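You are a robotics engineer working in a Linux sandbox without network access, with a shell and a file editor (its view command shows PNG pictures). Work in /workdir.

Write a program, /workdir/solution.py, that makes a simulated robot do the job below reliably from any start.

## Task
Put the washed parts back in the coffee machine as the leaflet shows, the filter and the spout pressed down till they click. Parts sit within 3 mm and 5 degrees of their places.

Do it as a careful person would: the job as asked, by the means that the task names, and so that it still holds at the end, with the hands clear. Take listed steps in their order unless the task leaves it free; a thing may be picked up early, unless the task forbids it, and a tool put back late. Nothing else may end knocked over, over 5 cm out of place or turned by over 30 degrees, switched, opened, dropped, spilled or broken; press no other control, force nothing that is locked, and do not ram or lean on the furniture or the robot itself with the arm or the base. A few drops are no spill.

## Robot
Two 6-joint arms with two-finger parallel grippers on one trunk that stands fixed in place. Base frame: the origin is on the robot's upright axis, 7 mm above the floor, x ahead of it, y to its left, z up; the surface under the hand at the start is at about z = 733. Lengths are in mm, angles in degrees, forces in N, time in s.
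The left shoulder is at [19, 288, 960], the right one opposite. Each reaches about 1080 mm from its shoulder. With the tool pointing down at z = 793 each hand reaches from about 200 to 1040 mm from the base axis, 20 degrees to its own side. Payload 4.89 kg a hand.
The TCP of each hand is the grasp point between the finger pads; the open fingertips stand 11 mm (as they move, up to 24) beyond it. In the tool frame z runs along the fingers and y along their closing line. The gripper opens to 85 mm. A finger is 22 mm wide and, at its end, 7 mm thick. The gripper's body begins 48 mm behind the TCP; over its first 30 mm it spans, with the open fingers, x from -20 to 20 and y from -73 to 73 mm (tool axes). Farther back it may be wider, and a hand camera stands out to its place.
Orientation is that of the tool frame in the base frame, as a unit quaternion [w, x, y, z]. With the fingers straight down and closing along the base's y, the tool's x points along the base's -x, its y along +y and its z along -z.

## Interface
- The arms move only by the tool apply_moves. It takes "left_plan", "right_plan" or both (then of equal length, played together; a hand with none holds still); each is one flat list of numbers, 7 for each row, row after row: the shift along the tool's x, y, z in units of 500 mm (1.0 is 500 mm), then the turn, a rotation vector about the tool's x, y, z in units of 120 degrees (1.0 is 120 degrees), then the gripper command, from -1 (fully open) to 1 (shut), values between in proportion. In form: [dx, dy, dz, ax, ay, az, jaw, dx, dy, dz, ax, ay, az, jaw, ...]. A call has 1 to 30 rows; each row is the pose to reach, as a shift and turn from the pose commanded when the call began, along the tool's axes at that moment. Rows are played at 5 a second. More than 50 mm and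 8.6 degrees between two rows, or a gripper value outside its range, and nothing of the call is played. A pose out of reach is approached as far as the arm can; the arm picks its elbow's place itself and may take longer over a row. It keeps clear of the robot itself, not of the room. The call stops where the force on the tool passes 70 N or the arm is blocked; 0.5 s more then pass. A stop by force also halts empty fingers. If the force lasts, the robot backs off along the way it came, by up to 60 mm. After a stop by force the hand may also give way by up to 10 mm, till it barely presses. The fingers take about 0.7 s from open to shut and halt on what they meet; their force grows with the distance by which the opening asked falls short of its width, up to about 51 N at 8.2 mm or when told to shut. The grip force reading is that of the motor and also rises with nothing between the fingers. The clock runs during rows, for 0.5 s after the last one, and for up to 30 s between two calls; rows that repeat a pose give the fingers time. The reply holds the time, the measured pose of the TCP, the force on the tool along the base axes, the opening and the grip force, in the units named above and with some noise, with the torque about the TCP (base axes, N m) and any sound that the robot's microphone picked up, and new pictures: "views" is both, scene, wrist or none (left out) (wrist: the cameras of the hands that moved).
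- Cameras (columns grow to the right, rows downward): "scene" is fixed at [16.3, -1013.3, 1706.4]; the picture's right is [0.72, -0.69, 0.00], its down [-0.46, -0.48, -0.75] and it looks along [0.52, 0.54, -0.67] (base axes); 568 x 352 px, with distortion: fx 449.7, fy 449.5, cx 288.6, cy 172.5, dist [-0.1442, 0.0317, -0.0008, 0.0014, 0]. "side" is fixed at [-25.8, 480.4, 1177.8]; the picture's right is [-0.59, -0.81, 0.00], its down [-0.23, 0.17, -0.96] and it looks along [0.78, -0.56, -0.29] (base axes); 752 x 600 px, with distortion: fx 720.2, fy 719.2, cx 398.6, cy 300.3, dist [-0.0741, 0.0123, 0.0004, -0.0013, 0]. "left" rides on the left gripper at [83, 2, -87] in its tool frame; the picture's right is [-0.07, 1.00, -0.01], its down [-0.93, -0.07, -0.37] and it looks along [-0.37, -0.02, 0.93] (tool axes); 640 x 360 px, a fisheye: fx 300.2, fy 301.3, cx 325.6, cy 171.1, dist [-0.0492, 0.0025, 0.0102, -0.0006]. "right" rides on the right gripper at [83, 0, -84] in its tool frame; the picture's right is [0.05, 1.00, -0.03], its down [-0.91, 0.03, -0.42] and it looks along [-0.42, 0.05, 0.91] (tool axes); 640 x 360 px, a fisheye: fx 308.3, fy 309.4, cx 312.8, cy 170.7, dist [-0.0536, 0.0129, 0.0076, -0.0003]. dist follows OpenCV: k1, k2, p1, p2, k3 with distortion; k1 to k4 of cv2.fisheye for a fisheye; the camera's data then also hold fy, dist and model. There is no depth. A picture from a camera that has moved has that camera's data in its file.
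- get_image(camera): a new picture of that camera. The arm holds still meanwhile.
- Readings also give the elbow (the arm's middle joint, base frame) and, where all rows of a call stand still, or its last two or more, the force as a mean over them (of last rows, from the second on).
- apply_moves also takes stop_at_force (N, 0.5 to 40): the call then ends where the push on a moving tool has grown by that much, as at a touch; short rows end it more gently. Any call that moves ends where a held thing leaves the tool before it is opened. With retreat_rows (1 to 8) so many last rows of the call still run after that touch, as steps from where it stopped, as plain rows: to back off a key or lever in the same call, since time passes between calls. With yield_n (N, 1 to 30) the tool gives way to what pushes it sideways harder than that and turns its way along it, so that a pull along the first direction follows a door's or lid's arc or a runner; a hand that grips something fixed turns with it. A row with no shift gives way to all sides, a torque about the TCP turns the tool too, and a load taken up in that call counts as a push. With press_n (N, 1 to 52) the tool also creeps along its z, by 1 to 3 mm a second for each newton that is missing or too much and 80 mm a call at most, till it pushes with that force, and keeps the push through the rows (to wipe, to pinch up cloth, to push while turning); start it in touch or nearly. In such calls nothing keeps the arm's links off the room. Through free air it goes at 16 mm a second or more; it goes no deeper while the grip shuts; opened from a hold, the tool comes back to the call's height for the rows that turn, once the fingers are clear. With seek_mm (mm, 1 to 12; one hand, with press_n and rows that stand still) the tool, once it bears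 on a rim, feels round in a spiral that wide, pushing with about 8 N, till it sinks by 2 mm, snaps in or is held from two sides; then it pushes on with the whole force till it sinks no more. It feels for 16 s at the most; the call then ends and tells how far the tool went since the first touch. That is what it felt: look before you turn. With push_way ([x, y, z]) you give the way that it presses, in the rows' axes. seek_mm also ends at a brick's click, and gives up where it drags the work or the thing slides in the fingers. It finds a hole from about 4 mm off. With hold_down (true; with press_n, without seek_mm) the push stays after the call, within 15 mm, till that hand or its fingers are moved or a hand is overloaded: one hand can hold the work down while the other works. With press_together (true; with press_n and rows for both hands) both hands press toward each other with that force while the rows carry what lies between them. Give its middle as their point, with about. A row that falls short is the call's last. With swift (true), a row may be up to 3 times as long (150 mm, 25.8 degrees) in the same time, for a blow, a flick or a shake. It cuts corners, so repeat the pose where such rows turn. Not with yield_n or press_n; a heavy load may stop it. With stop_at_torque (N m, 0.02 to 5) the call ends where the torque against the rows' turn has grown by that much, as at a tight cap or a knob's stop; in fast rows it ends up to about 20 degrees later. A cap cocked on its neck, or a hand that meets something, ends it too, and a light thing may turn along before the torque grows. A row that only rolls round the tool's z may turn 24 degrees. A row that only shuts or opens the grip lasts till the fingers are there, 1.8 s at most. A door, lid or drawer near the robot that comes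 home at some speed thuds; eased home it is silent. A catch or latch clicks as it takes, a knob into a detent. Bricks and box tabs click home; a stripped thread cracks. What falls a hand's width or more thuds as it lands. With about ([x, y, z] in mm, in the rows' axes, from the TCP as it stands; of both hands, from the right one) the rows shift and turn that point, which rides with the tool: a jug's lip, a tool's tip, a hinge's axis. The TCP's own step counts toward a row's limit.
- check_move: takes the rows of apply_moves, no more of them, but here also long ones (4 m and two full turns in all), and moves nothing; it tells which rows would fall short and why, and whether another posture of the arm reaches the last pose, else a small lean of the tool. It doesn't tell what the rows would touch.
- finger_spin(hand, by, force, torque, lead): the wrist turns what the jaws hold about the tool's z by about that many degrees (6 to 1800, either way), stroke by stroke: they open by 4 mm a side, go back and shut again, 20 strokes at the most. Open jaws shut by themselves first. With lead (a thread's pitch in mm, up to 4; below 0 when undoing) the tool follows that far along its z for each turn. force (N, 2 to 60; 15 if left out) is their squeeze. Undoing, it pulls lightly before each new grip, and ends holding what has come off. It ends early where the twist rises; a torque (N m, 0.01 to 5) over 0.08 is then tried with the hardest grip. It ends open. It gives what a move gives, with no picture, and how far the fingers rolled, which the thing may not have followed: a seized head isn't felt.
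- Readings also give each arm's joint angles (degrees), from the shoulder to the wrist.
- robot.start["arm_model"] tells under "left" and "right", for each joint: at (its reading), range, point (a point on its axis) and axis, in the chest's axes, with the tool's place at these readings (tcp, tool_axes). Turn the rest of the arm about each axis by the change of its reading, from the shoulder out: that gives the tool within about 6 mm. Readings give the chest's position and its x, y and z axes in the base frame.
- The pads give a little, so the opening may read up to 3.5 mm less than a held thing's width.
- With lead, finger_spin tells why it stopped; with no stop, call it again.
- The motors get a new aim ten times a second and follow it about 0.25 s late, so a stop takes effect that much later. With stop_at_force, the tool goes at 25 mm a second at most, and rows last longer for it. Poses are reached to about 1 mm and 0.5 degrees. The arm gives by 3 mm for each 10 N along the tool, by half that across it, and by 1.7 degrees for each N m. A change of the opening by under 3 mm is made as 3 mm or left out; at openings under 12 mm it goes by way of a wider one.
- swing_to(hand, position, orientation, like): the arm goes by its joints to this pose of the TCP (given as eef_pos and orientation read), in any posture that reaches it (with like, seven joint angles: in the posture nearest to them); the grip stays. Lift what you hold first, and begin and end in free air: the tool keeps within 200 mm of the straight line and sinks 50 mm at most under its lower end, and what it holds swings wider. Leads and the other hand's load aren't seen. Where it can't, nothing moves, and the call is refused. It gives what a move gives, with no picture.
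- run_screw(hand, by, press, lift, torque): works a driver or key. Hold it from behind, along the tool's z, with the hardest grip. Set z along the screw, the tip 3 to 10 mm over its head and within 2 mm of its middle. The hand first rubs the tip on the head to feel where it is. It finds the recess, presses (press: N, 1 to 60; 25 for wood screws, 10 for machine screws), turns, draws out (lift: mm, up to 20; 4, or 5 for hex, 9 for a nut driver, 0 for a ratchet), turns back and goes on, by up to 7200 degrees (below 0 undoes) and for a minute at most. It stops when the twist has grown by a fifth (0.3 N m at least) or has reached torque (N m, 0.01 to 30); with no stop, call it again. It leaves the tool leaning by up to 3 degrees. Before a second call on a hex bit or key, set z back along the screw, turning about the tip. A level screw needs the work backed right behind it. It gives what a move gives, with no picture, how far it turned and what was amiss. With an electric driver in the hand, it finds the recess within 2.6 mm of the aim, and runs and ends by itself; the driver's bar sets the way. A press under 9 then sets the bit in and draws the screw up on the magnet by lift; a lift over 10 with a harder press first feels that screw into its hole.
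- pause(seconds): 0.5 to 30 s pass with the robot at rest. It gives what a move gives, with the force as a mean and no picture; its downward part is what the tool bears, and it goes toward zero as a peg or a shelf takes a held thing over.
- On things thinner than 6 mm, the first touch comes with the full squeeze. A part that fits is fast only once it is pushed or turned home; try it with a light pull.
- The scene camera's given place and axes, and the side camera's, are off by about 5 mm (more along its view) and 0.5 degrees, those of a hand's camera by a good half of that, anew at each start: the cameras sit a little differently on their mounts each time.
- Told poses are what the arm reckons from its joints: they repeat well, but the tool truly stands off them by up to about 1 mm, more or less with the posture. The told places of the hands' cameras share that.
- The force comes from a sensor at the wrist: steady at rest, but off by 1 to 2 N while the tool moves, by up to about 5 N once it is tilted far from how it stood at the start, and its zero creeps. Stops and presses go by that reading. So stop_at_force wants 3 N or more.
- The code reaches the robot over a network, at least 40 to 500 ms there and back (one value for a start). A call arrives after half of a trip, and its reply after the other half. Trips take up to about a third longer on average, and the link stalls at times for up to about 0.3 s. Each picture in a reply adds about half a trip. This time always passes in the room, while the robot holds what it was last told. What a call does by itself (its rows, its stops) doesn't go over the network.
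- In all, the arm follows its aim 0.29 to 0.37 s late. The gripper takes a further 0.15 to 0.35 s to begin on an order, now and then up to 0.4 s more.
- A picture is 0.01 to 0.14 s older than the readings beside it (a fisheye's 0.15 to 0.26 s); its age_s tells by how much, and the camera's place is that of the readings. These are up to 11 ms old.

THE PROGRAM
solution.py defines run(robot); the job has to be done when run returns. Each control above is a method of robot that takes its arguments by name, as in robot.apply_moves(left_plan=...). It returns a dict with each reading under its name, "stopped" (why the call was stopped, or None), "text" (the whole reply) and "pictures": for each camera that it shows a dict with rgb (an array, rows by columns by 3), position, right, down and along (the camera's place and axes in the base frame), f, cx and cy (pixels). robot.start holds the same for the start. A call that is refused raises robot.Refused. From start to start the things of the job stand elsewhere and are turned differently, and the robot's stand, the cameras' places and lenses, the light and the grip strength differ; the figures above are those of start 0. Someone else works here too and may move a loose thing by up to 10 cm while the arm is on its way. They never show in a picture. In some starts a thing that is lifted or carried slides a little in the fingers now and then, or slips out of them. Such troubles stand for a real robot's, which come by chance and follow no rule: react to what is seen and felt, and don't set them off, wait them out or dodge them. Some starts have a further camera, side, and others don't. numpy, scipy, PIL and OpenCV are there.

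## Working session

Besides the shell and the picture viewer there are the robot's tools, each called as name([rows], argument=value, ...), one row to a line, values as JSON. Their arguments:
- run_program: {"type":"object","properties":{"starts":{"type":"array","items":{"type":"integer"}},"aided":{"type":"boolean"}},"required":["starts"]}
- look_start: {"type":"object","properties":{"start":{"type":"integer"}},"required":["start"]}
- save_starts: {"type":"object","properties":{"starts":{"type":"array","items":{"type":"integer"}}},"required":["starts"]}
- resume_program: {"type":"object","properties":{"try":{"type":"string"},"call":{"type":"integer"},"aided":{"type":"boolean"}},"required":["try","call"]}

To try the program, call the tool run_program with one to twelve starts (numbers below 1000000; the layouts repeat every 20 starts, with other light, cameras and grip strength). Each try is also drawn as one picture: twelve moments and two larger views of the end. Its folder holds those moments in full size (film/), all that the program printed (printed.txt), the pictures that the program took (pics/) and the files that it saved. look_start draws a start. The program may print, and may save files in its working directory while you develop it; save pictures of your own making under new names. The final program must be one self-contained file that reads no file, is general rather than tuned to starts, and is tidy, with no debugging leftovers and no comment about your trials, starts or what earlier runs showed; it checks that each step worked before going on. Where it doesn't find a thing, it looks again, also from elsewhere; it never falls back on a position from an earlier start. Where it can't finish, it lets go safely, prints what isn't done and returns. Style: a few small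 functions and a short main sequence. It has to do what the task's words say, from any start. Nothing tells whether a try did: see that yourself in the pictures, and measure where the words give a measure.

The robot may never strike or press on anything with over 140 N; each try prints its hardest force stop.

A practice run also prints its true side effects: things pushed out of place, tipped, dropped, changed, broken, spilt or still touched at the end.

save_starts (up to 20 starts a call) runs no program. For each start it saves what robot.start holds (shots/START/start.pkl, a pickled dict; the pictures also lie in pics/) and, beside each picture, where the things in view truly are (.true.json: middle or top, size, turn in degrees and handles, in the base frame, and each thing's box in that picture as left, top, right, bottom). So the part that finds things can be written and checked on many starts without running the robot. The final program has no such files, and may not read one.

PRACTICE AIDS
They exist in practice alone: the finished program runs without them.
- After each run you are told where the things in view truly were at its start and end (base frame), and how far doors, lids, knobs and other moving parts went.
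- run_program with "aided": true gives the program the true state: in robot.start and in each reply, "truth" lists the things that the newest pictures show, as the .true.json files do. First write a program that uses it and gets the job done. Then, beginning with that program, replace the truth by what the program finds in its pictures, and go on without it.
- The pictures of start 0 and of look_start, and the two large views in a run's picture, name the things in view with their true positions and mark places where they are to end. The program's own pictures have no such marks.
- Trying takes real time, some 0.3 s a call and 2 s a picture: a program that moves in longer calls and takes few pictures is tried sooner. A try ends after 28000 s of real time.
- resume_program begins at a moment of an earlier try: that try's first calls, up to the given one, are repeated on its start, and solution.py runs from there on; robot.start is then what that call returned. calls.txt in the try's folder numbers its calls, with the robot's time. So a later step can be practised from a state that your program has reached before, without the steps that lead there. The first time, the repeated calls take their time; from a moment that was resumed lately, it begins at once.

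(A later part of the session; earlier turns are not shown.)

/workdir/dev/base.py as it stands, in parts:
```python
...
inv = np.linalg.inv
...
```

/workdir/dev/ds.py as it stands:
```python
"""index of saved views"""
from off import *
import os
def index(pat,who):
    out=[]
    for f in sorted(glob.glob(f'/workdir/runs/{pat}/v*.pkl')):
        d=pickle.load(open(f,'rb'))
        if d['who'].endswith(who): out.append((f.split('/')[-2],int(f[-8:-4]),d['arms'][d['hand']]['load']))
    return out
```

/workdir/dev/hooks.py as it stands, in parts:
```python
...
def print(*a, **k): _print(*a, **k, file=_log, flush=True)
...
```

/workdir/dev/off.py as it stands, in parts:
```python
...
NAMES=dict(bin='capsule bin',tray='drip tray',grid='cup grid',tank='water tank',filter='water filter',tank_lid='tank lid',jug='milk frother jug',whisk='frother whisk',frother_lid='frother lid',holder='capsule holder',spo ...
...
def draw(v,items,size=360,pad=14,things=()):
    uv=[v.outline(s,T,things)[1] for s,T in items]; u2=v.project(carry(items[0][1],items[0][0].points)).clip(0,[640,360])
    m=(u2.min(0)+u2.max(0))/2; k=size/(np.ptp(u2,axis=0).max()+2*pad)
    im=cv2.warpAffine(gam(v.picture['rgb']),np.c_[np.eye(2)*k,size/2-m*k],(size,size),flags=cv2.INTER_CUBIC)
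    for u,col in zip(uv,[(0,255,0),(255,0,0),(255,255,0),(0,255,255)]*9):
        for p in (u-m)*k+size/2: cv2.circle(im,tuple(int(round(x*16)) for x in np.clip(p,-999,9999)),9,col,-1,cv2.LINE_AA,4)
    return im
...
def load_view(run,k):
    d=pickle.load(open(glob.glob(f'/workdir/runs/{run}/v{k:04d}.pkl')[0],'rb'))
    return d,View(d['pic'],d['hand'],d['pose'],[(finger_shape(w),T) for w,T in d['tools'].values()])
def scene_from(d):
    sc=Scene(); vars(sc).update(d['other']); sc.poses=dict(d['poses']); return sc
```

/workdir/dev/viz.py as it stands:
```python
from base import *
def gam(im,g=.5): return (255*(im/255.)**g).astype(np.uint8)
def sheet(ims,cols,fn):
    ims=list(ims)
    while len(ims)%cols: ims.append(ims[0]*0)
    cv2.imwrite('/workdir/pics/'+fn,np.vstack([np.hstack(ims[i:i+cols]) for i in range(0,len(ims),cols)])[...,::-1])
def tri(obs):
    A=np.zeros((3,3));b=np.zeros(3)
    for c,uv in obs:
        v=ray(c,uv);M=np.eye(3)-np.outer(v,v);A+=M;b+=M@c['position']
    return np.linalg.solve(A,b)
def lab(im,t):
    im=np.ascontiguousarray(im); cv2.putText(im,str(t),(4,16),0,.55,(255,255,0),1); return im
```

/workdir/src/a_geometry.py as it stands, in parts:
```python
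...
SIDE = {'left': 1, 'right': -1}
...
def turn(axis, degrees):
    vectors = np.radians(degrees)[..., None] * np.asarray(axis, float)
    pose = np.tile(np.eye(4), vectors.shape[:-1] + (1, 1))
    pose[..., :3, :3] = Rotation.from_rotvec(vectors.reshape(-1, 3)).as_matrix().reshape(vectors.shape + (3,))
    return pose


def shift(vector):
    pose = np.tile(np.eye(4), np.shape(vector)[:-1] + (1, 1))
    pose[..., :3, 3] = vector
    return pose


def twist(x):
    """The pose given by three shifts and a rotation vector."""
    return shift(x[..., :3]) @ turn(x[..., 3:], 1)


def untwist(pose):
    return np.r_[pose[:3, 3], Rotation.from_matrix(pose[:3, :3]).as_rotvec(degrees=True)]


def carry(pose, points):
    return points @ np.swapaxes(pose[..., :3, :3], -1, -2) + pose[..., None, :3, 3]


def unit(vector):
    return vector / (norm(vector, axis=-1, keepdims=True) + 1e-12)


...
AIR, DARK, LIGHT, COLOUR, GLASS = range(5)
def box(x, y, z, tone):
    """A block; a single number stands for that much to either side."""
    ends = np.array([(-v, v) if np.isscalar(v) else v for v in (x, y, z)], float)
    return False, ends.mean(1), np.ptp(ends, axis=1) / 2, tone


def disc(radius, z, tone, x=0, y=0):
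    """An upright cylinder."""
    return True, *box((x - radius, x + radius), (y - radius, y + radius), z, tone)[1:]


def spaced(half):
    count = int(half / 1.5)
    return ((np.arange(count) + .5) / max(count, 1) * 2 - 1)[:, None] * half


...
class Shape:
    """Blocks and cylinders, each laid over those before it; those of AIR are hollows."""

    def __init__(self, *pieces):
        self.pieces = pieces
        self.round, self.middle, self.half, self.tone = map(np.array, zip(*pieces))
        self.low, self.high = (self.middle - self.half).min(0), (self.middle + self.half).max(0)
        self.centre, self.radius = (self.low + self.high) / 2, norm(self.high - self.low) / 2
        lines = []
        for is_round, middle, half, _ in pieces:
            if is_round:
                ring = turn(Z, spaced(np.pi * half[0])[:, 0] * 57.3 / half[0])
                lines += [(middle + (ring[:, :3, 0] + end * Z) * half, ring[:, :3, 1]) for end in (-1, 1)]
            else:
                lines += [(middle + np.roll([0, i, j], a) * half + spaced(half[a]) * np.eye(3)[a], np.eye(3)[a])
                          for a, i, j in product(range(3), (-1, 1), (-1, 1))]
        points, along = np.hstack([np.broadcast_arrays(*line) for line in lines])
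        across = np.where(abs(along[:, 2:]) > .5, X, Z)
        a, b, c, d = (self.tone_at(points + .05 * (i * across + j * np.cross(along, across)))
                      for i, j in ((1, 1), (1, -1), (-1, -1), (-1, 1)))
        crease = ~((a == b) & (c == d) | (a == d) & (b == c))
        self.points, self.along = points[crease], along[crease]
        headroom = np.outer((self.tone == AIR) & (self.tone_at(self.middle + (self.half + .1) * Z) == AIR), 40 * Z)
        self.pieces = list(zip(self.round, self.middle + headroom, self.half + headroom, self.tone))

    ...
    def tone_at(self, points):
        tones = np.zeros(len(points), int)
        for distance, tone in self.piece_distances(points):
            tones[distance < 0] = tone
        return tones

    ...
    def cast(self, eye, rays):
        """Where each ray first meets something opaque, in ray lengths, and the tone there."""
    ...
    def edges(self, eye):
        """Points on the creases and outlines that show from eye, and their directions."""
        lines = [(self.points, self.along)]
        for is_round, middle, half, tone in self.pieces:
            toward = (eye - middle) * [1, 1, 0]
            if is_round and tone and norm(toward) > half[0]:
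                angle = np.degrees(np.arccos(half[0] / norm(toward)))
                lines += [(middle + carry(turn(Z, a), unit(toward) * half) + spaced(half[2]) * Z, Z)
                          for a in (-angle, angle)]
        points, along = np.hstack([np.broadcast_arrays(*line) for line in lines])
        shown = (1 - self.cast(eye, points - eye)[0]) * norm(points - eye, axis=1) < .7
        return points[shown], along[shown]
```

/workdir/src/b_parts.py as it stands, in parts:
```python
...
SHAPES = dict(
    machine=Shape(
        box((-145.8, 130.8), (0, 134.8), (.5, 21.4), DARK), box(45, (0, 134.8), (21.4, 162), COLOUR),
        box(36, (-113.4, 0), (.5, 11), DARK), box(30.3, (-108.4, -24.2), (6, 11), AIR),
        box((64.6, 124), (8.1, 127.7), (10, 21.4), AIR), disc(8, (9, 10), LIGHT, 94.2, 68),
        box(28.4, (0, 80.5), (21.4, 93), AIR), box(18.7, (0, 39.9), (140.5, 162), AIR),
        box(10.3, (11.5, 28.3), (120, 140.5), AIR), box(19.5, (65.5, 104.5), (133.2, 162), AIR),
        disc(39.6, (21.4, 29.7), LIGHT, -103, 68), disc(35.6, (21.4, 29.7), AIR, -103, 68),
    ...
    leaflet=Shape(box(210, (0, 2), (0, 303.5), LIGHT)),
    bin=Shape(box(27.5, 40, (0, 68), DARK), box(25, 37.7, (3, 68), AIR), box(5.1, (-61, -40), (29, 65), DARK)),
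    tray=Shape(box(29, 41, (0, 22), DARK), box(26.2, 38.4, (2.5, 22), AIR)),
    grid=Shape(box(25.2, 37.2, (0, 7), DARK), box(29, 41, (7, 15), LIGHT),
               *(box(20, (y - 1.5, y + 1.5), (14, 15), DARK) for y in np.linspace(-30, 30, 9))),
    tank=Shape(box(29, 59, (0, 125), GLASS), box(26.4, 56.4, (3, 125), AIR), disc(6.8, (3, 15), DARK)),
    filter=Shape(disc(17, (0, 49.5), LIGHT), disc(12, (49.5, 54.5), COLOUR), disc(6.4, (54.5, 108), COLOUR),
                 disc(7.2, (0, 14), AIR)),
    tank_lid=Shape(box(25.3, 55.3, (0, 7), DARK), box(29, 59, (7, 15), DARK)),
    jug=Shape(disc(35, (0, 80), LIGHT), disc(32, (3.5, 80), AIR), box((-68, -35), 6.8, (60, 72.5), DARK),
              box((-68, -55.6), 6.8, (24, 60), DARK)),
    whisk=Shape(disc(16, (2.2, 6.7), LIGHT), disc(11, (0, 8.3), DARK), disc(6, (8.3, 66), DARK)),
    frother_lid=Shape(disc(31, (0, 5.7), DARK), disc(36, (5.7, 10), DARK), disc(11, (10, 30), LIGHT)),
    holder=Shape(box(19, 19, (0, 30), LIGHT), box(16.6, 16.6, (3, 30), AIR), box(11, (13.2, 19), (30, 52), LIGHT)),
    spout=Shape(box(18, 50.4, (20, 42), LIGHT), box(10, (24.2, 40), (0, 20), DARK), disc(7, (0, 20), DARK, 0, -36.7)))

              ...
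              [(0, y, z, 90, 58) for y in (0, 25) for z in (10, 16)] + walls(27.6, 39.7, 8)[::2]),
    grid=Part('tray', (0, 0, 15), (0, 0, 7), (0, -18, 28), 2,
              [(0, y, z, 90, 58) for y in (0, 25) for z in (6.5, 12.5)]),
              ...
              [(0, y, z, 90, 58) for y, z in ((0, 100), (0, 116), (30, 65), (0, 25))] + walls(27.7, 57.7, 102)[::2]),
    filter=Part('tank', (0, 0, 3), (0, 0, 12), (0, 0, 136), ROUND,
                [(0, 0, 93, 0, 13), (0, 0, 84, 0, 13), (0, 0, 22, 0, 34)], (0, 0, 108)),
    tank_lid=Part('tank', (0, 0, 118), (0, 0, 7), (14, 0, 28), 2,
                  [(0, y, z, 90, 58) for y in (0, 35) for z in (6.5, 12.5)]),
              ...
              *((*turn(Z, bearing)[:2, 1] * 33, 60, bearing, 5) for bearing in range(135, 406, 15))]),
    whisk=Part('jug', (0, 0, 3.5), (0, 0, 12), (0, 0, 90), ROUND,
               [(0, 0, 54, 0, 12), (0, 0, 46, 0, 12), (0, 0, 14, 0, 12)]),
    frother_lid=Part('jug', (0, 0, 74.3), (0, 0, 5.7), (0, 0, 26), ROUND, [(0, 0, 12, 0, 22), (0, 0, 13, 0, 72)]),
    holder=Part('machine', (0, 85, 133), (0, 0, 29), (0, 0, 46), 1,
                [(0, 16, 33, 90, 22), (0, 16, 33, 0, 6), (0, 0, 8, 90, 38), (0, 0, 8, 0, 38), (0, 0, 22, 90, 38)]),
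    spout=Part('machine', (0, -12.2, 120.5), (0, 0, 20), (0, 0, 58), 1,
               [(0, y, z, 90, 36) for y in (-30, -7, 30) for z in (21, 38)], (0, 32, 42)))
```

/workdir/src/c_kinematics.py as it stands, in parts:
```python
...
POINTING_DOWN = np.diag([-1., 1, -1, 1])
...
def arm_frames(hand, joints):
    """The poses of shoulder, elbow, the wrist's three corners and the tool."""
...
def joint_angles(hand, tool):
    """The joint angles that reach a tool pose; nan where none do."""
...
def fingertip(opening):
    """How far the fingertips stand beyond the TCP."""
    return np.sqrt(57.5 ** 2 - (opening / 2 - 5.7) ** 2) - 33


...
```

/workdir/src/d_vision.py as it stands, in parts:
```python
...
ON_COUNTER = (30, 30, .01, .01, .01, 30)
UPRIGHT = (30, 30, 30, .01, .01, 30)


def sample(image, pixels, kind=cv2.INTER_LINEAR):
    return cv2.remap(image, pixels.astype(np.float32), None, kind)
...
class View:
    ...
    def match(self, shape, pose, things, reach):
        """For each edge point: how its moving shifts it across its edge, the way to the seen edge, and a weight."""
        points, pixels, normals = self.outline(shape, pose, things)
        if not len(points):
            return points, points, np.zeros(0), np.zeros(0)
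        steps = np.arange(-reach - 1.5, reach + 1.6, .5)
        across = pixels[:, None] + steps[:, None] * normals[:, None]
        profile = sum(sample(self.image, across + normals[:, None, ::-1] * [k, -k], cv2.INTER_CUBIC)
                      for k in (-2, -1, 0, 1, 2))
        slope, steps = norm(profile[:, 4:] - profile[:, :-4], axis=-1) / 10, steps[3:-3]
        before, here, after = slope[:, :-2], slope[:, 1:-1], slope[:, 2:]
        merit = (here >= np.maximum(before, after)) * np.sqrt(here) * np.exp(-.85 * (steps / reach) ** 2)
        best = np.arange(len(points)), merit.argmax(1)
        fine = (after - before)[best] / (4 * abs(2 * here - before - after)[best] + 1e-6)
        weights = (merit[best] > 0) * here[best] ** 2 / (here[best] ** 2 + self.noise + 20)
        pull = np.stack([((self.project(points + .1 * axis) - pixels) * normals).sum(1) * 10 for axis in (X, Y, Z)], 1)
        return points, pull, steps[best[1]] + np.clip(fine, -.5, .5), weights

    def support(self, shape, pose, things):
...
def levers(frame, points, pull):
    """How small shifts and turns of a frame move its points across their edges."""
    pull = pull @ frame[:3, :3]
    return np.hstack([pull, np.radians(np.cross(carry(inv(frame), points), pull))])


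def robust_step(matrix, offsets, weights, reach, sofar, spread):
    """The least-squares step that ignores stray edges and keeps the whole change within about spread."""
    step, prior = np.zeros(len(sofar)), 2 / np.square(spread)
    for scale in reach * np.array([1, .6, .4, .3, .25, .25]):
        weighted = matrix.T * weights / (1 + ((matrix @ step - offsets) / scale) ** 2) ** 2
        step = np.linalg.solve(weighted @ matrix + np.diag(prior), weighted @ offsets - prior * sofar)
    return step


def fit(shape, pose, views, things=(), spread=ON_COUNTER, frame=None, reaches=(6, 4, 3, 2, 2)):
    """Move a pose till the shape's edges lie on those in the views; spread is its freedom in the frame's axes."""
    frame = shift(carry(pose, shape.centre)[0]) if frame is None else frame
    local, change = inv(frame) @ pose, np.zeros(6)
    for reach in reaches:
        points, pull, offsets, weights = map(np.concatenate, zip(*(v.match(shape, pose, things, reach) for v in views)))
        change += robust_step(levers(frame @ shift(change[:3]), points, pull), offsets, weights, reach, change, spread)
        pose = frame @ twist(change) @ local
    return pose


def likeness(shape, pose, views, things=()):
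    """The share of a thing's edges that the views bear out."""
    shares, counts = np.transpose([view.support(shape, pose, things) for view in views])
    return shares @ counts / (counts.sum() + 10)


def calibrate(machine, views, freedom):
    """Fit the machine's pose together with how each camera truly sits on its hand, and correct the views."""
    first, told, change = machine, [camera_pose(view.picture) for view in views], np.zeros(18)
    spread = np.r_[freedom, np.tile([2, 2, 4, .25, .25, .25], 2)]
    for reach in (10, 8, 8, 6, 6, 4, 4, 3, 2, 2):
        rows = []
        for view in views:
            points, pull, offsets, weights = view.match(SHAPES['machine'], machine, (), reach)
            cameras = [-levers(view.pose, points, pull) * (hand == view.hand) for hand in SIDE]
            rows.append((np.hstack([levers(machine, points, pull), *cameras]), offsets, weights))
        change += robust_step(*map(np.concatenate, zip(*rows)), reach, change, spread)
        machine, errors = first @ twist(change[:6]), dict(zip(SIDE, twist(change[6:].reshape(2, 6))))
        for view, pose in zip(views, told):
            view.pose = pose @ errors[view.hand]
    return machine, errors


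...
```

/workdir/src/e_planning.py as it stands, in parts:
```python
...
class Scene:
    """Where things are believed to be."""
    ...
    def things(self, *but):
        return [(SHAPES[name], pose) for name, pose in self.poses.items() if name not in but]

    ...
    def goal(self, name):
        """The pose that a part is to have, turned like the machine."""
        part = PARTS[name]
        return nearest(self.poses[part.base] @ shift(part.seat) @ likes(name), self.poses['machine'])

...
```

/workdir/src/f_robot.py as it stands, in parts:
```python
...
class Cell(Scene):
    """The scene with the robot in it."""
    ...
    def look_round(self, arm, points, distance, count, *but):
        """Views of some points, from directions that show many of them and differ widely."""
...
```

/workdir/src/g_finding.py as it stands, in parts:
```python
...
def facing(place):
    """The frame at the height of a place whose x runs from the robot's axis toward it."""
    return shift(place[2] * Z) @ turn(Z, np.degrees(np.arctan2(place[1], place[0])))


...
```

```bash
cd /workdir; cat > dev/ed.py <<'E'
import glob
def F(k): return glob.glob(f'/workdir/src/{k}_*.py')[0] if len(k)==1 else '/workdir/'+k
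def sub(k,a,b):
    f=F(k); s=open(f).read(); assert s.count(a)==1,(f,s.count(a),a); open(f,'w').write(s.replace(a,b))
def between(k,a,b,new):
    """replace from the start of a up to the start of b (None: end of file)"""
    f=F(k); s=open(f).read(); i=s.index(a); j=len(s) if b is None else s.index(b,i+1); open(f,'w').write(s[:i]+new+s[j:])
E
cd dev; python3 - <<'E'
from ed import *
sub('a','''those of AIR are hollows."""

    def __init__(self, *pieces):''','''those of AIR are hollows. fillets are the radii of
    the outer edges: the upright, the upper and the lower ones."""

    def __init__(self, *pieces, fillets=(0, 0, 0)):''')
between('a',"        a, b, c, d = (self.tone_at","        headroom =",'''        quarters = np.array([(i * across, j * np.cross(along, across)) for i, j in ((1, 1), (1, -1), (-1, -1), (-1, 1))])
        a, b, c, d = tones = np.array([self.tone_at(points + .05 * way) for way in quarters.sum(1)])
        crease, solid = ~((a == b) & (c == d) | (a == d) & (b == c)), tones != AIR
        self.points, self.along = points[crease], along[crease]
        self.faces = -np.einsum('qn,qknd->knd', solid * (solid.sum(0) == 1), quarters)[:, crease]
        self.fillets = np.take(fillets, self.faces[..., 2:].sum(0).round().astype(int))
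''')
between('a',"        lines = [(self.points, self.along)]","\n\n\n",'''        facing = abs((self.faces * (eye - self.points)).sum(-1, keepdims=True))
        lines = [(self.points, self.along, self.fillets * (unit((facing[::-1] * self.faces).sum(0)) - self.faces.sum(0)))]
        for is_round, middle, half, tone in self.pieces:
            toward = (eye - middle) * [1, 1, 0]
            if is_round and tone and norm(toward) > half[0]:
                angle = np.degrees(np.arccos(half[0] / norm(toward)))
                lines += [(middle + carry(turn(Z, a), unit(toward) * half) + spaced(half[2]) * Z, Z, 0)
                          for a in (-angle, angle)]
        points, along, rounding = np.hstack([np.broadcast_arrays(*line) for line in lines])
        shown = (1 - self.cast(eye, points - eye)[0]) * norm(points - eye, axis=1) < .7
        return (points + rounding)[shown], along[shown]''')
E
cat > fl.py <<'E'
"""fit fillets: near views of parts at known poses"""
from ds import *
import collections
def score(S,P,v,th):
    _,_,o,w=v.match(S,P,th,2); return (w*np.exp(-(o/.8)**2)).sum(),len(o)
S=collections.defaultdict(list)
for f in sorted(glob.glob('/workdir/runs/018_start[046]/v*.pkl')):
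    d=pickle.load(open(f,'rb'))
    if 'bin' not in d['poses'] and 'tray' not in d['poses']: continue
    for n in sys.argv[1:]:
        t=d['truth'].get(NAMES[n])
        if n in d['poses'] and t:
            P=d['poses'][n]; e=t['centre']-carry(P,SHAPES[n].centre)[0]; dist=norm(d['pose'][:3,3]-t['centre'])
            if norm(e)<4 and dist<(300 if n=='machine' else 230) and unit(t['centre']-d['pose'][:3,3])@d['pose'][:3,2]>.85: S[n].append((f,shift(e*[1,1,abs(e[2])>.9])@P))
for n,L in S.items():
    s=SHAPES[n]; cls=s.faces[...,2:].sum(0).round().astype(int); L=L[::len(L)//16+1]; V=[]
    for f,P in L:
        d,v=load_view(f.split('/')[-2],int(f[-8:-4])); V.append((v,P,scene_from(d).things(n)))
    def total(r):
        s.fillets=np.take(r,cls); a=np.sum([score(s,fit(s,P,[v],th,(.2,.2,.1,.03,.03,.1),None,(3,2)),v,th) for v,P,th in V],0); return a[0]/a[1]
    r=[1.5,1.5,1.5]; out=''
    for k in (1,0,2):
        R=(0,1,2,3,4.5); T=[total(r[:k]+[x]+r[k+1:]) for x in R]; r[k]=R[np.argmax(T)]; out+=f' {k}:{(np.array(T)*1000).astype(int)}'
    print(n,len(L),r,int(1000*total([0,0,0])),out,flush=True)
E
export OMP_NUM_THREADS=1; python3 fl.py machine bin tray grid holder spout > /tmp/a.txt & python3 fl.py tank filter tank_lid jug whisk frother_lid; wait; cat /tmp/a.txt
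```

```text
whisk 11 [0, 2, 0] 306  1:[307 313 318 311 300] 0:[318 318 318 318 318] 2:[317 317 317 317 317]
tank 13 [4.5, 2, 0] 258  1:[264 269 270 270 259] 0:[264 267 272 284 306] 2:[308 306 305 305 304]
filter 11 [0, 2, 0] 384  1:[372 383 392 389 373] 0:[392 392 392 392 392] 2:[404 396 388 384 382]
tank_lid 11 [4.5, 4.5, 3] 248  1:[269 308 350 382 412] 0:[410 411 413 415 415] 2:[393 408 420 424 411]
jug 16 [2, 0, 3] 429  1:[451 428 405 395 367] 0:[434 444 454 449 430] 2:[450 453 456 457 454]
frother_lid 14 [0, 2, 1] 315  1:[327 369 398 390 344] 0:[398 398 398 398 398] 2:[383 399 393 390 395]
bin 12 [4.5, 3, 4.5] 261  1:[291 288 294 303 278] 0:[264 290 311 322 333] 2:[333 333 332 333 342]
holder 11 [2, 0, 2] 339  1:[373 363 352 335 319] 0:[353 370 372 369 369] 2:[357 367 373 371 361]
machine 16 [0, 0, 1] 612  1:[587 553 493 445 408] 0:[606 597 576 555 538] 2:[612 613 596 578 564]
tray 12 [4.5, 2, 3] 276  1:[280 293 300 280 282] 0:[300 299 302 306 316] 2:[312 315 318 318 315]
grid 9 [3, 0, 0] 414  1:[408 395 374 356 338] 0:[407 408 408 409 407] 2:[415 411 406 403 401]
spout 10 [3, 4.5, 2] 230  1:[258 273 288 302 323] 0:[318 320 326 331 324] 2:[311 326 332 325 304]
```

```bash
cd /workdir/dev; python3 - <<'E'
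from ed import *
sub('b',"box(5.1, (-61, -40), (29, 65), DARK)),","box(5.1, (-61, -40), (29, 65), DARK),\n              fillets=(4, 1.5, 3)),")
sub('b',"(2.5, 22), AIR)),","(2.5, 22), AIR), fillets=(5, 1.5, 2.5)),")
sub('b',"disc(6.8, (3, 15), DARK)),","disc(6.8, (3, 15), DARK),\n               fillets=(5, 1.5, 2)),")
sub('b',"disc(7.2, (0, 14), AIR)),","disc(7.2, (0, 14), AIR), fillets=(0, 1.5, 0)),")
sub('b',"box(29, 59, (7, 15), DARK)),","box(29, 59, (7, 15), DARK), fillets=(3, 3.5, 3)),")
sub('b',"(24, 60), DARK)),","(24, 60), DARK), fillets=(2, 0, 2)),")
sub('b',"(8.3, 66), DARK)),","(8.3, 66), DARK), fillets=(0, 1.5, 0)),")
sub('b',"(10, 30), LIGHT)),","(10, 30), LIGHT),\n                      fillets=(0, 2, 1)),")
sub('b',"(30, 52), LIGHT)),","(30, 52), LIGHT),\n                 fillets=(2, 0, 2)),")
sub('b',"DARK, 0, -36.7)))","DARK, 0, -36.7),\n                fillets=(3, 3.5, 2.5)))")
E
cat > zz.py <<'E'
from ds import *
ims=[]
for n in sys.argv[2:]:
    L=[]
    for f in sorted(glob.glob(f'/workdir/runs/{sys.argv[1]}/v*.pkl')):
        d=pickle.load(open(f,'rb')); t=d['truth'].get(NAMES[n])
        if n in d['poses'] and t:
            P=d['poses'][n]; e=t['centre']-carry(P,SHAPES[n].centre)[0]; r=t['centre']-d['pose'][:3,3]
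            if norm(e)<4 and norm(r)<200 and unit(r)@d['pose'][:3,2]>.93: L.append((unit(r)[2],f,shift(e*[1,1,abs(e[2])>.9])@P))
    L.sort(key=itemgetter(0))
    for i in np.linspace(0,len(L)-1,4).astype(int):
        _,f,P=L[i]; d,v=load_view(f.split('/')[-2],int(f[-8:-4])); th=scene_from(d).things(n)
        ims.append(draw(v,[(SHAPES[n],fit(SHAPES[n],P,[v],th,(.2,.2,.1,.03,.03,.1),None,(3,2)))],400,10,th))
sheet(ims,4,'a.png')
E
python3 zz.py '018_start[046]' tank_lid spout bin
```

```text
(no output)
```

View /workdir/pics/a.png

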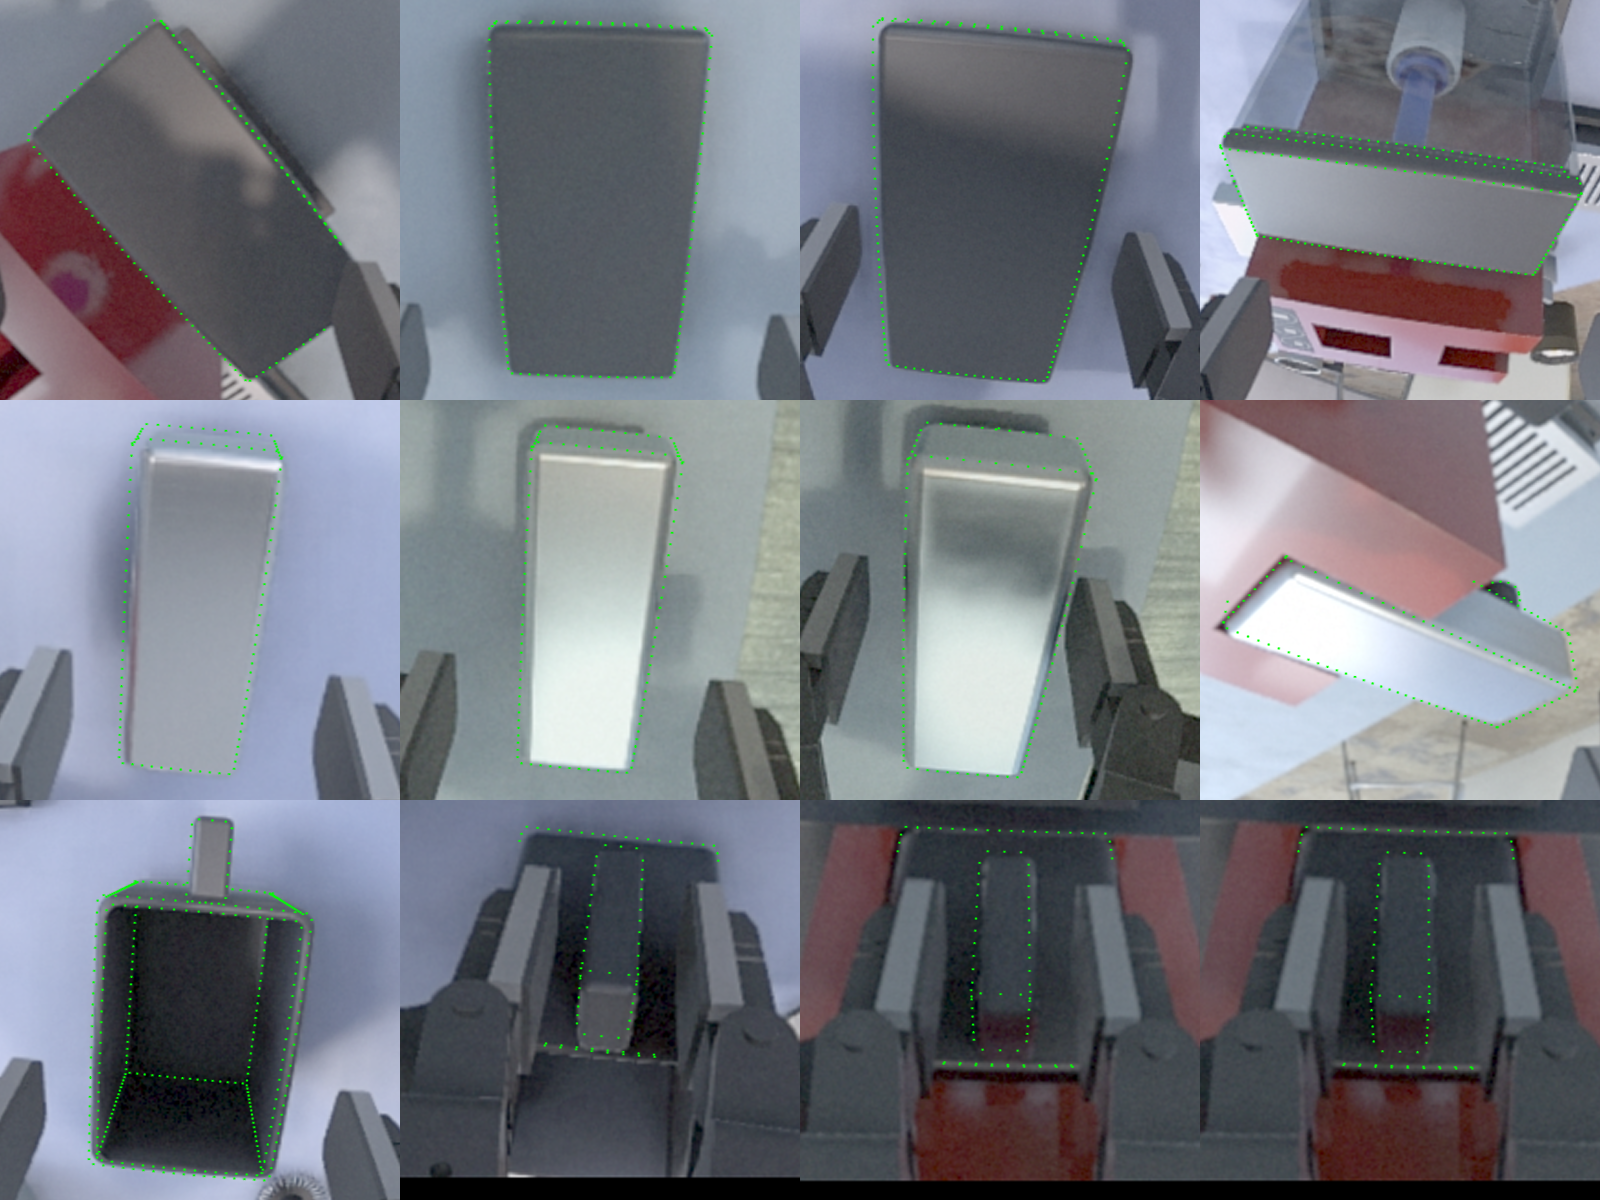

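```bash
cd /workdir/dev; cat >> off.py <<'E'
class FakeArm(Arm):
    pose=None; width=None
    def __init__(s,d,h): vars(s).update(d['arms'][h]); s.width,s.pose=d['tools'][h]
def cell_from(d):
    c=Cell.__new__(Cell); Scene.__init__(c); vars(c).update(d['other']); c.poses=dict(d['poses']); c.arms={h:FakeArm(d,h) for h in SIDE}; return c
E
python3 - <<'E'
from off import *
d,v=load_view('018_start0',222); c=cell_from(d); a=c.arms['right']
def fo(cs):
    print(np.array(cs)); print(arm_frames('right',np.linspace(cs[1],cs[2],8))[-1][:,:3,3]); raise SystemExit
a.follow=fo; print(c.poses['tank'][:3,3],a.opening,a.width,joint_angles('right',a.pose))
d2,v=load_view('018_start0',59); c2=cell_from(d2); b=c2.arms['left']; b.follow=lambda cs: print(np.array(cs)); c2.view=lambda a:0
list(c2.look_round(b,carry(c2.goal('bin'),SHAPES['bin'].points),170,1,'bin'))
print(joint_angles('left',shift([762,-182,985])@POINTING_DOWN))
list(c.look_round(a,carry(c.goal('tank'),SHAPES['tank'].points),170,1,'tank'))
E
```

```text
[ 861.75 -213.72  742.46] 12 12 [  3.19  48.7   52.55 101.71  89.95  12.25]
[[ 17.13  48.14  69.83 143.31  67.59 -33.53]
 [ 17.13  48.14  69.83 143.31  67.59 -33.53]
 [ 34.51  49.11  59.06 135.04 111.05  25.21]
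 [ 34.51  52.49  62.05 141.41 111.05  25.21]]
[32.28   nan   nan   nan 90.   32.28]
[[   3.19   48.7    52.55  101.71   89.95   12.25]
 [   3.19   48.7    52.55  101.71   89.95   12.25]
 [  -8.49   50.05   60.1   101.24   50.89 -160.46]
 [  -8.49   51.77   61.55  104.41   50.89 -160.46]]
[[ 857.   -241.1   922.9 ]
 [ 854.75 -241.05  912.15]
 [ 853.09 -240.97  903.85]
 [ 852.16 -241.11  897.96]
 [ 852.07 -241.73  894.42]
 [ 852.91 -243.11  893.13]
 [ 854.72 -245.54  893.98]
 [ 857.49 -249.29  896.82]]
```

```bash
cd /workdir/dev; python3 - <<'E'
from off import *
d2,v=load_view('018_start0',57); c2=cell_from(d2); b=c2.arms['left']
def fo(cs): print(np.array(cs)); b.pose=arm_frames('left',cs[-1])[-1]; print(arm_frames('left',cs[-1])[:,:3,3].round())
b.follow=fo; c2.view=lambda a:0
list(c2.look_round(b,carry(c2.goal('bin'),SHAPES['bin'].points),170,2,'bin'))
print(arm_frames('right',joint_angles('right',c2.arms['right'].pose))[:,:3,3].round())
E
```

```text
[[ 28.39  59.48  42.36 111.48  93.74  18.98]
 [ 28.39  57.66  37.02 104.32  93.74  18.98]
 [ 17.13  44.54  66.98 136.91  67.75 -33.83]
 [ 17.13  48.18  69.85 143.43  67.75 -33.83]]
[[  60.  420.  960.]
 [ 363.  327. 1243.]
 [ 693.  225. 1059.]
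 [ 654.   97. 1059.]
 [ 740.   70. 1102.]
 [ 805.  -46.  900.]]
[[  17.13   48.18   69.85  143.43   67.75  -33.83]
 [  17.13   44.54   66.98  136.91   67.75  -33.83]
 [  46.94   74.7    13.88  100.11  154.4  -157.21]
 [  46.94   81.56   21.78  114.88  154.4  -157.21]]
[[  60.  420.  960.]
 [ 347.  113. 1022.]
 [ 607. -166.  932.]
 [ 510. -257.  932.]
 [ 576. -329.  952.]
 [ 750. -195.  849.]]
[[  60. -420.  960.]
 [-100. -361. 1349.]
 [ 265. -495. 1297.]
 [ 311. -369. 1297.]
 [ 400. -402. 1329.]
 [ 481. -401. 1101.]]
```

View /workdir/runs/018_start0/film.png

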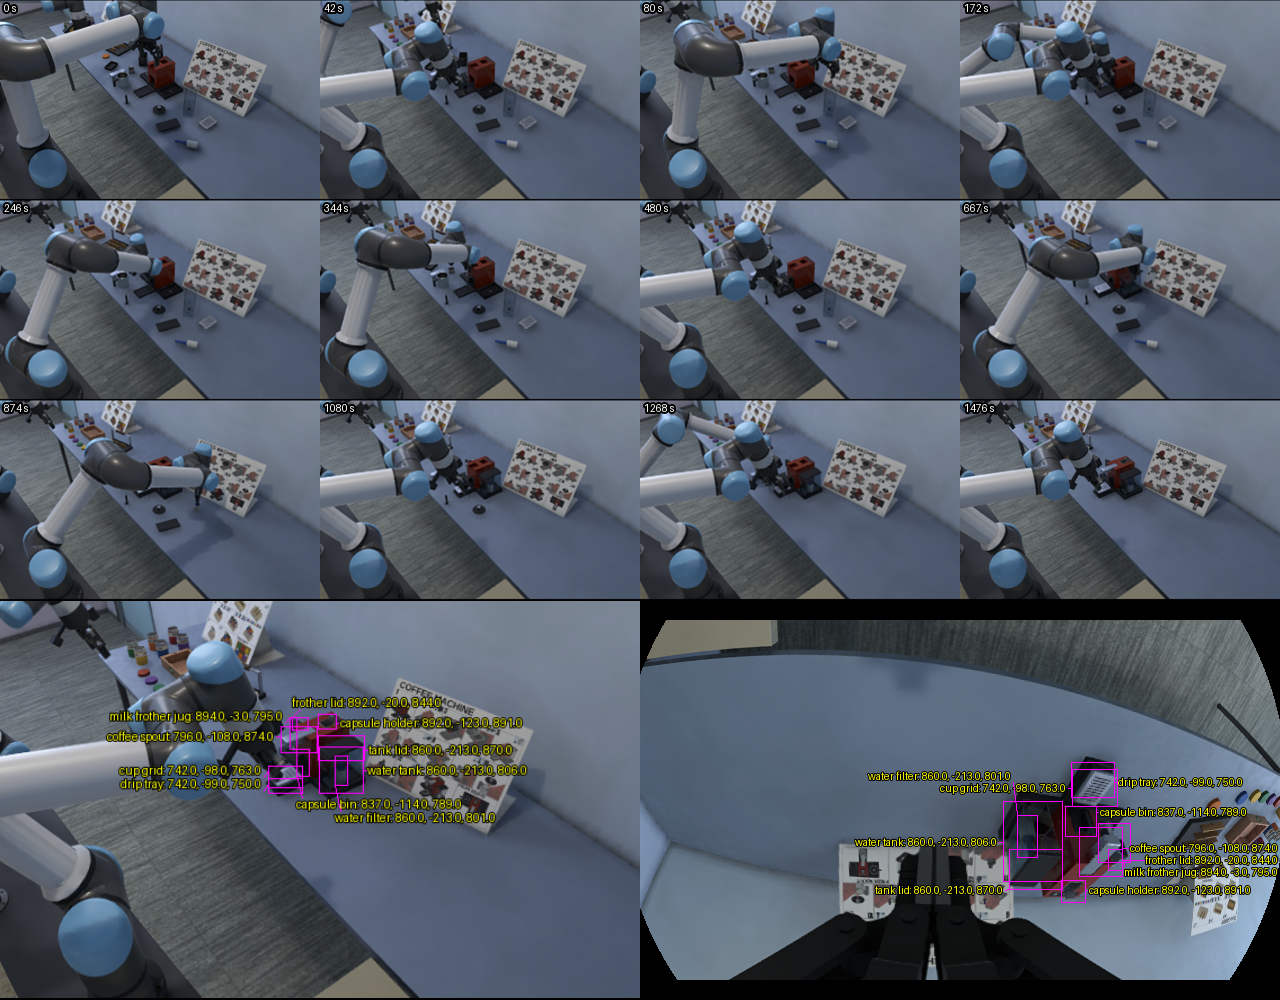

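```bash
cd /workdir/dev; python3 - <<'E'
from ed import *
sub('c',"- 33\n","- 33.3\n")
sub('b',"box(25.2, 37.2, (0, 7), DARK), box(29, 41, (7, 15), LIGHT)","box(25.2, 37.2, (0, 6), DARK), box(29, 41, (6, 15), LIGHT)")
sub('b',"box(25.3, 55.3, (0, 7), DARK), box(29, 59, (7, 15), DARK)","box(25.3, 55.3, (0, 6), DARK), box(29, 59, (6, 14.6), DARK)")
sub('b',"box(26.4, 56.4, (3, 125), AIR), disc(6.8, (3, 15), DARK)","box(26.4, 56.4, (4, 125), AIR), disc(6.8, (4, 15.5), DARK)")
sub('b',"disc(32, (3.5, 80), AIR)","disc(32, (4, 80), AIR)")
sub('b',"\n                fillets=(3, 3.5, 2.5)))","\n                box(14.8, 47.2, (41, 42), COLOUR), fillets=(3, 3.5, 2.5)))")
sub('b',"(0, 0, 15), (0, 0, 7)","(0, 0, 16), (0, 0, 6)")
sub('b',"(0, 0, 118), (0, 0, 7)","(0, 0, 119), (0, 0, 6)")
sub('b',"'tank', (0, 0, 3)","'tank', (0, 0, 4)")
sub('b',"'jug', (0, 0, 3.5)","'jug', (0, 0, 4)")
sub('b',"(0, 0, 74.3), (0, 0, 5.7)","(0, 0, 74), (0, 0, 6)")
sub('b',"(0, 85, 133), (0, 0, 29)","(0, 85, 132), (0, 0, 30)")
sub('b',"(133.2, 162)","(132, 162)")
sub('b',"(0, -12.2, 120.5)","(0, -12.2, 120)")
sub('d',"np.clip(fine, -.5, .5), weights\n","np.clip(fine, -.5, .5), weights / (1 + weights.sum() / VIEW_WORTH)\n")
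sub('d',"UPRIGHT = (30, 30, 30, .01, .01, 30)\n","UPRIGHT = (30, 30, 30, .01, .01, 30)\nVIEW_WORTH = 8  # the errors of a view's edges hang together, so all of them count like this many lone points\nSCATTER = np.random.default_rng(0).normal(size=(40, 6)) * np.linspace(0, 2, 40)[:, None] ** .5\n")
sub('d',"2 / np.square(spread)","1 / np.square(spread)")
between('d',"def fit(","def likeness",'''def fit(shape, pose, views, things=(), spread=ON_COUNTER, frame=None, reaches=(6, 4, 3, 2, 2), change=np.zeros(6)):
    """Move a pose till the shape's edges lie on those in the views; spread is its freedom in the frame's axes."""
    frame = shift(carry(pose, shape.centre)[0]) if frame is None else frame
    local = inv(frame) @ pose
    for reach in reaches:
        pose = frame @ twist(change) @ local
        points, pull, offsets, weights = map(np.concatenate, zip(*(v.match(shape, pose, things, reach) for v in views)))
        matrix = levers(frame @ shift(change[:3]), points, pull)
        change = change + robust_step(matrix, offsets, weights, reach, change, spread)
    return frame @ twist(change) @ local


''')
sub('d',"np.tile([2, 2, 4, .25, .25, .25], 2)]","np.tile([2, 2, 4, .25, .25, .25], 2) * 4]")
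E
cat > tr.py <<'E'
from ds import *
def agree(S,P,v,th):
    _,_,o,w=v.match(S,P,th,2); w=w/(1-w.sum()/VIEW_WORTH); return (w*np.exp(-(o/.9)**2)).sum()/(len(o)+10)
I=[i for i in index(sys.argv[1],'track')]; rng=np.random.default_rng(1); out=[]
for r,k,n in I:
    d,v=load_view(r,k); a=d['arms'][d['hand']]; w,T=d['tools'][d['hand']]; t=d['truth'][NAMES[n]]; S=SHAPES[n]; P=T@a['held']; th=scene_from(d).things()
    if r.endswith('5') and k>335: continue
    if t['tilt']>1 or P[2,2]<.9995: continue
    P=shift(t['centre']-carry(P,S.centre)[0])@P; pads=T@shift((fingertip(w)-8)*Z)
    for slide in (0,1):
        e=rng.normal(size=6)*[1.5,0,1,0,1,0]+[0,0,4.5,0,0,0] if slide else np.zeros(6)
        P0=pads@twist(-e)@inv(pads)@P; sp=np.array([2,.4,4,.5,1.5,.5])
        C=[fit(S,P0,[v],th,(.5,.4,.3,.4,.3,.4),pads,(4,3,2))]+[fit(S,P0,[v],th,sp,pads,(5,3,2),s*sp) for s in SCATTER[:24]]
        out.append((n,slide,r[-1],k,np.array([[likeness(S,c,[v],th),agree(S,c,v,th),*untwist(inv(pads)@c@inv(P0)@pads)/sp,*untwist(inv(P)@c)] for c in C])))
pickle.dump(out,open(f'/tmp/tr{sys.argv[2]}.pkl','wb'))
E
export OMP_NUM_THREADS=1; time (python3 tr.py '018_start[04]' 0 & python3 tr.py '018_start[56]' 1; wait); cat > tr2.py <<'E'
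from off import *
D=sum([pickle.load(open(f'/tmp/tr{i}.pkl','rb')) for i in (0,1)],[]); print(len(D))
def ev(col,lam,bonus,show=False):
    R={0:[],1:[]}
    for n,s,r,k,A in D:
        sc=A[:,:2]@col-lam*(A[:,2:8]**2).sum(1); sc[0]+=bonus; e=A[sc.argmax(),8:]; R[s].append([norm(e[:2]),e[2],norm(e[3:5])])
        if show and (norm(e[:2])>2.5 or abs(e[2])>2.2): print(n,s,r,k,e[:5].round(1),A[sc.argmax(),:2])
    return ' | '.join(f'{np.sqrt(np.mean(np.square(v),0))} z{np.mean(v,0)[1]:.1f} bad {np.mean((abs(np.array(v))>[2.5,2.2,9]).any(1)):.2f}' for v in R.values())
for col in ([1,0],[0,1],[.5,.5]):
    for lam,b in ((.005,0),(.02,0),(.01,.04),(.01,.08)): print(col,lam,b,ev(col,lam,b))
ev([0,1],.01,.03,True)
E
python3 tr2.py
```

```text
200
[1, 0] 0.005 0 [0.58 1.06 0.21] z0.1 bad 0.07 | [1.76 2.5  0.93] z1.8 bad 0.47
[1, 0] 0.02 0 [0.56 1.01 0.19] z0.1 bad 0.06 | [1.77 2.48 0.94] z1.8 bad 0.49
[1, 0] 0.01 0.04 [0.5  0.99 0.15] z0.1 bad 0.07 | [1.74 2.55 0.93] z1.9 bad 0.51
[1, 0] 0.01 0.08 [0.34 0.75 0.12] z0.1 bad 0.03 | [1.72 2.85 0.94] z2.1 bad 0.55
[0, 1] 0.005 0 [0.72 1.43 0.24] z-0.0 bad 0.12 | [1.79 2.45 0.96] z1.8 bad 0.47
[0, 1] 0.02 0 [0.71 1.3  0.23] z-0.1 bad 0.09 | [1.8  2.52 0.95] z1.9 bad 0.49
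[0, 1] 0.01 0.04 [0.69 1.26 0.22] z-0.1 bad 0.09 | [1.79 2.54 0.95] z1.9 bad 0.49
[0, 1] 0.01 0.08 [0.5  1.11 0.19] z-0.2 bad 0.08 | [1.82 2.98 0.96] z2.3 bad 0.58
[0.5, 0.5] 0.005 0 [0.67 1.26 0.26] z0.1 bad 0.09 | [1.8  2.51 0.96] z1.8 bad 0.48
[0.5, 0.5] 0.02 0 [0.58 1.11 0.25] z0.1 bad 0.08 | [1.82 2.58 0.98] z1.9 bad 0.48
[0.5, 0.5] 0.01 0.04 [0.49 1.07 0.2 ] z0.1 bad 0.07 | [1.81 2.69 0.98] z1.9 bad 0.49
[0.5, 0.5] 0.01 0.08 [0.35 0.78 0.13] z0.1 bad 0.04 | [1.8  2.88 0.98] z2.2 bad 0.55
bin 1 0 51 [-0.  -1.3  2.8  0.3  0. ] [0.54 0.32]
tray 1 0 148 [-0.  -2.   5.7 -0.4 -0. ] [0.48 0.31]
grid 0 0 182 [ 0.   0.6 -3.2  0.3 -0. ] [0.42 0.54]
grid 0 0 185 [ 0.   0.7 -3.   0.3 -0. ] [0.41 0.55]
tank 1 0 214 [-0.1  1.5  2.3  0.8  0. ] [0.53 0.29]
tank 1 0 217 [-0.1 -0.2  4.1  0.   0. ] [0.5  0.27]
tank 1 0 234 [ 0.3 -4.   3.5 -1.7 -0.1] [0.47 0.25]
tank 1 0 254 [ 0.1  3.2  2.6  1.3 -0. ] [0.48 0.28]
tank 1 0 275 [-0.  -2.9  3.6 -1.1  0. ] [0.49 0.24]
filter 1 0 321 [-3.9 -0.  -0.9 -0.   2. ] [0.5  0.29]
filter 1 0 324 [ 1.2 -0.2  3.2 -0.1  0.2] [0.6 0.4]
whisk 1 0 399 [ 2.7  0.   6.8  0.  -2.1] [0.26 0.28]
frother_lid 1 0 424 [ 3.1 -0.   1.6  0.   0.7] [0.41 0.25]
holder 1 0 461 [ 2.1  0.1  2.7  0.  -0.5] [0.58 0.37]
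tray 1 4 75 [ 0.1  1.4  2.6  0.7 -0. ] [0.48 0.24]
tank 1 4 118 [-0.1 -3.7  3.7 -0.3  0. ] [0.47 0.21]
tank 1 4 121 [ 0.  -1.4  3.5 -0.6 -0. ] [0.5  0.27]
filter 1 4 159 [ 2.9  0.3  1.6  0.1 -0.7] [0.53 0.34]
tank_lid 0 4 184 [ 0.1  0.1  2.4  0.1 -0. ] [0.42 0.34]
tank_lid 1 4 184 [0.  0.4 2.7 0.7 0. ] [0.41 0.32]
jug 1 4 210 [ 1.2  0.   2.9  0.  -1.8] [0.65 0.42]
whisk 1 4 229 [-1.5 -0.1  3.8 -0.  -0.1] [0.27 0.25]
whisk 1 4 232 [ 1.  -0.1  5.1 -0.   0.3] [0.12 0.21]
frother_lid 1 4 254 [-2.9  0.   2.2  0.   0.8] [0.52 0.31]
bin 1 5 67 [0.1 2.2 3.2 1.2 0. ] [0.44 0.28]
bin 0 5 81 [-0.  -0.3 -2.4 -0.2  0. ] [0.46 0.35]
bin 1 5 81 [ 0.  -2.8  0.6 -0.6 -0. ] [0.51 0.35]
bin 1 5 84 [ 0.  -2.4  2.5 -0.2 -0. ] [0.52 0.36]
tray 0 5 106 [ 0.  -0.4  3.  -0.1 -0. ] [0.37 0.28]
tray 1 5 106 [-0.  -0.   3.7 -0.8 -0. ] [0.37 0.25]
tray 1 5 109 [-0.   2.6  5.1 -0.1 -0. ] [0.36 0.27]
grid 0 5 130 [ 0.   0.6 -4.   0.4  0. ] [0.38 0.58]
grid 0 5 133 [ 0.   0.8 -3.4  0.4  0. ] [0.44 0.57]
grid 1 5 133 [-0.   2.6 -1.6  1.5  0. ] [0.56 0.56]
tank 1 5 154 [ 0.2  0.4  5.  -0.1 -0.1] [0.49 0.36]
tank 1 5 157 [-0.   0.8  3.9  0.1  0. ] [0.51 0.34]
jug 1 5 257 [1.6 0.  4.6 0.  1.3] [0.51 0.31]
jug 1 5 260 [ 1.7  0.2  4.1 -0.  -0.1] [0.54 0.39]
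whisk 1 5 281 [-0.3  0.   2.6  0.   1.3] [0.14 0.41]
whisk 1 5 284 [ 3.  -0.1 -0.2 -0.  -0.2] [0.27 0.36]
bin 1 6 50 [ 0.  -0.   3.9 -0.6 -0. ] [0.45 0.27]
bin 1 6 64 [-0.  -2.1  2.6 -0.9 -0. ] [0.47 0.39]
grid 0 6 142 [-0.   2.5 -4.4  0.  -0. ] [0.62 0.61]
grid 1 6 142 [ 0.   4.1 -2.5  0.7 -0. ] [0.72 0.69]
tank 1 6 187 [-0.2  0.2  3.3  0.1  0.1] [0.53 0.36]
tank 1 6 210 [ 0.2  3.8  3.9  2.2 -0.1] [0.5  0.36]
tank 1 6 227 [ 0.3 -0.4  2.8  0.1 -0.1] [0.59 0.4 ]
tank 1 6 230 [ 0.2 -1.6  2.3  0.4 -0.1] [0.54 0.37]
filter 0 6 247 [ 3.3  0.   1.  -0.2  0.6] [0.39 0.26]
filter 1 6 247 [ 4.   0.   1.2 -0.  -0.9] [0.4  0.23]
filter 1 6 261 [ 2.9 -0.1  2.  -0.1 -0.7] [0.44 0.37]
filter 1 6 264 [-3.3  0.   4.6  0.   1.1] [0.31 0.2 ]
tank_lid 1 6 289 [ 0.   1.   2.8  1.5 -0. ] [0.73 0.52]
jug 1 6 315 [-2.7  0.1  3.4 -0.   0.1] [0.42 0.33]
whisk 1 6 335 [ 1.7  0.   3.8  0.  -1.3] [0.28 0.33]
whisk 1 6 338 [ 2.1  0.1  4.9  0.  -0.4] [0.31 0.33]
frother_lid 1 6 361 [ 0.1 -0.1  2.9 -0.   1.8] [0.49 0.4 ]
real	1m0.817s
user	1m48.208s
sys	0m0.601s
```

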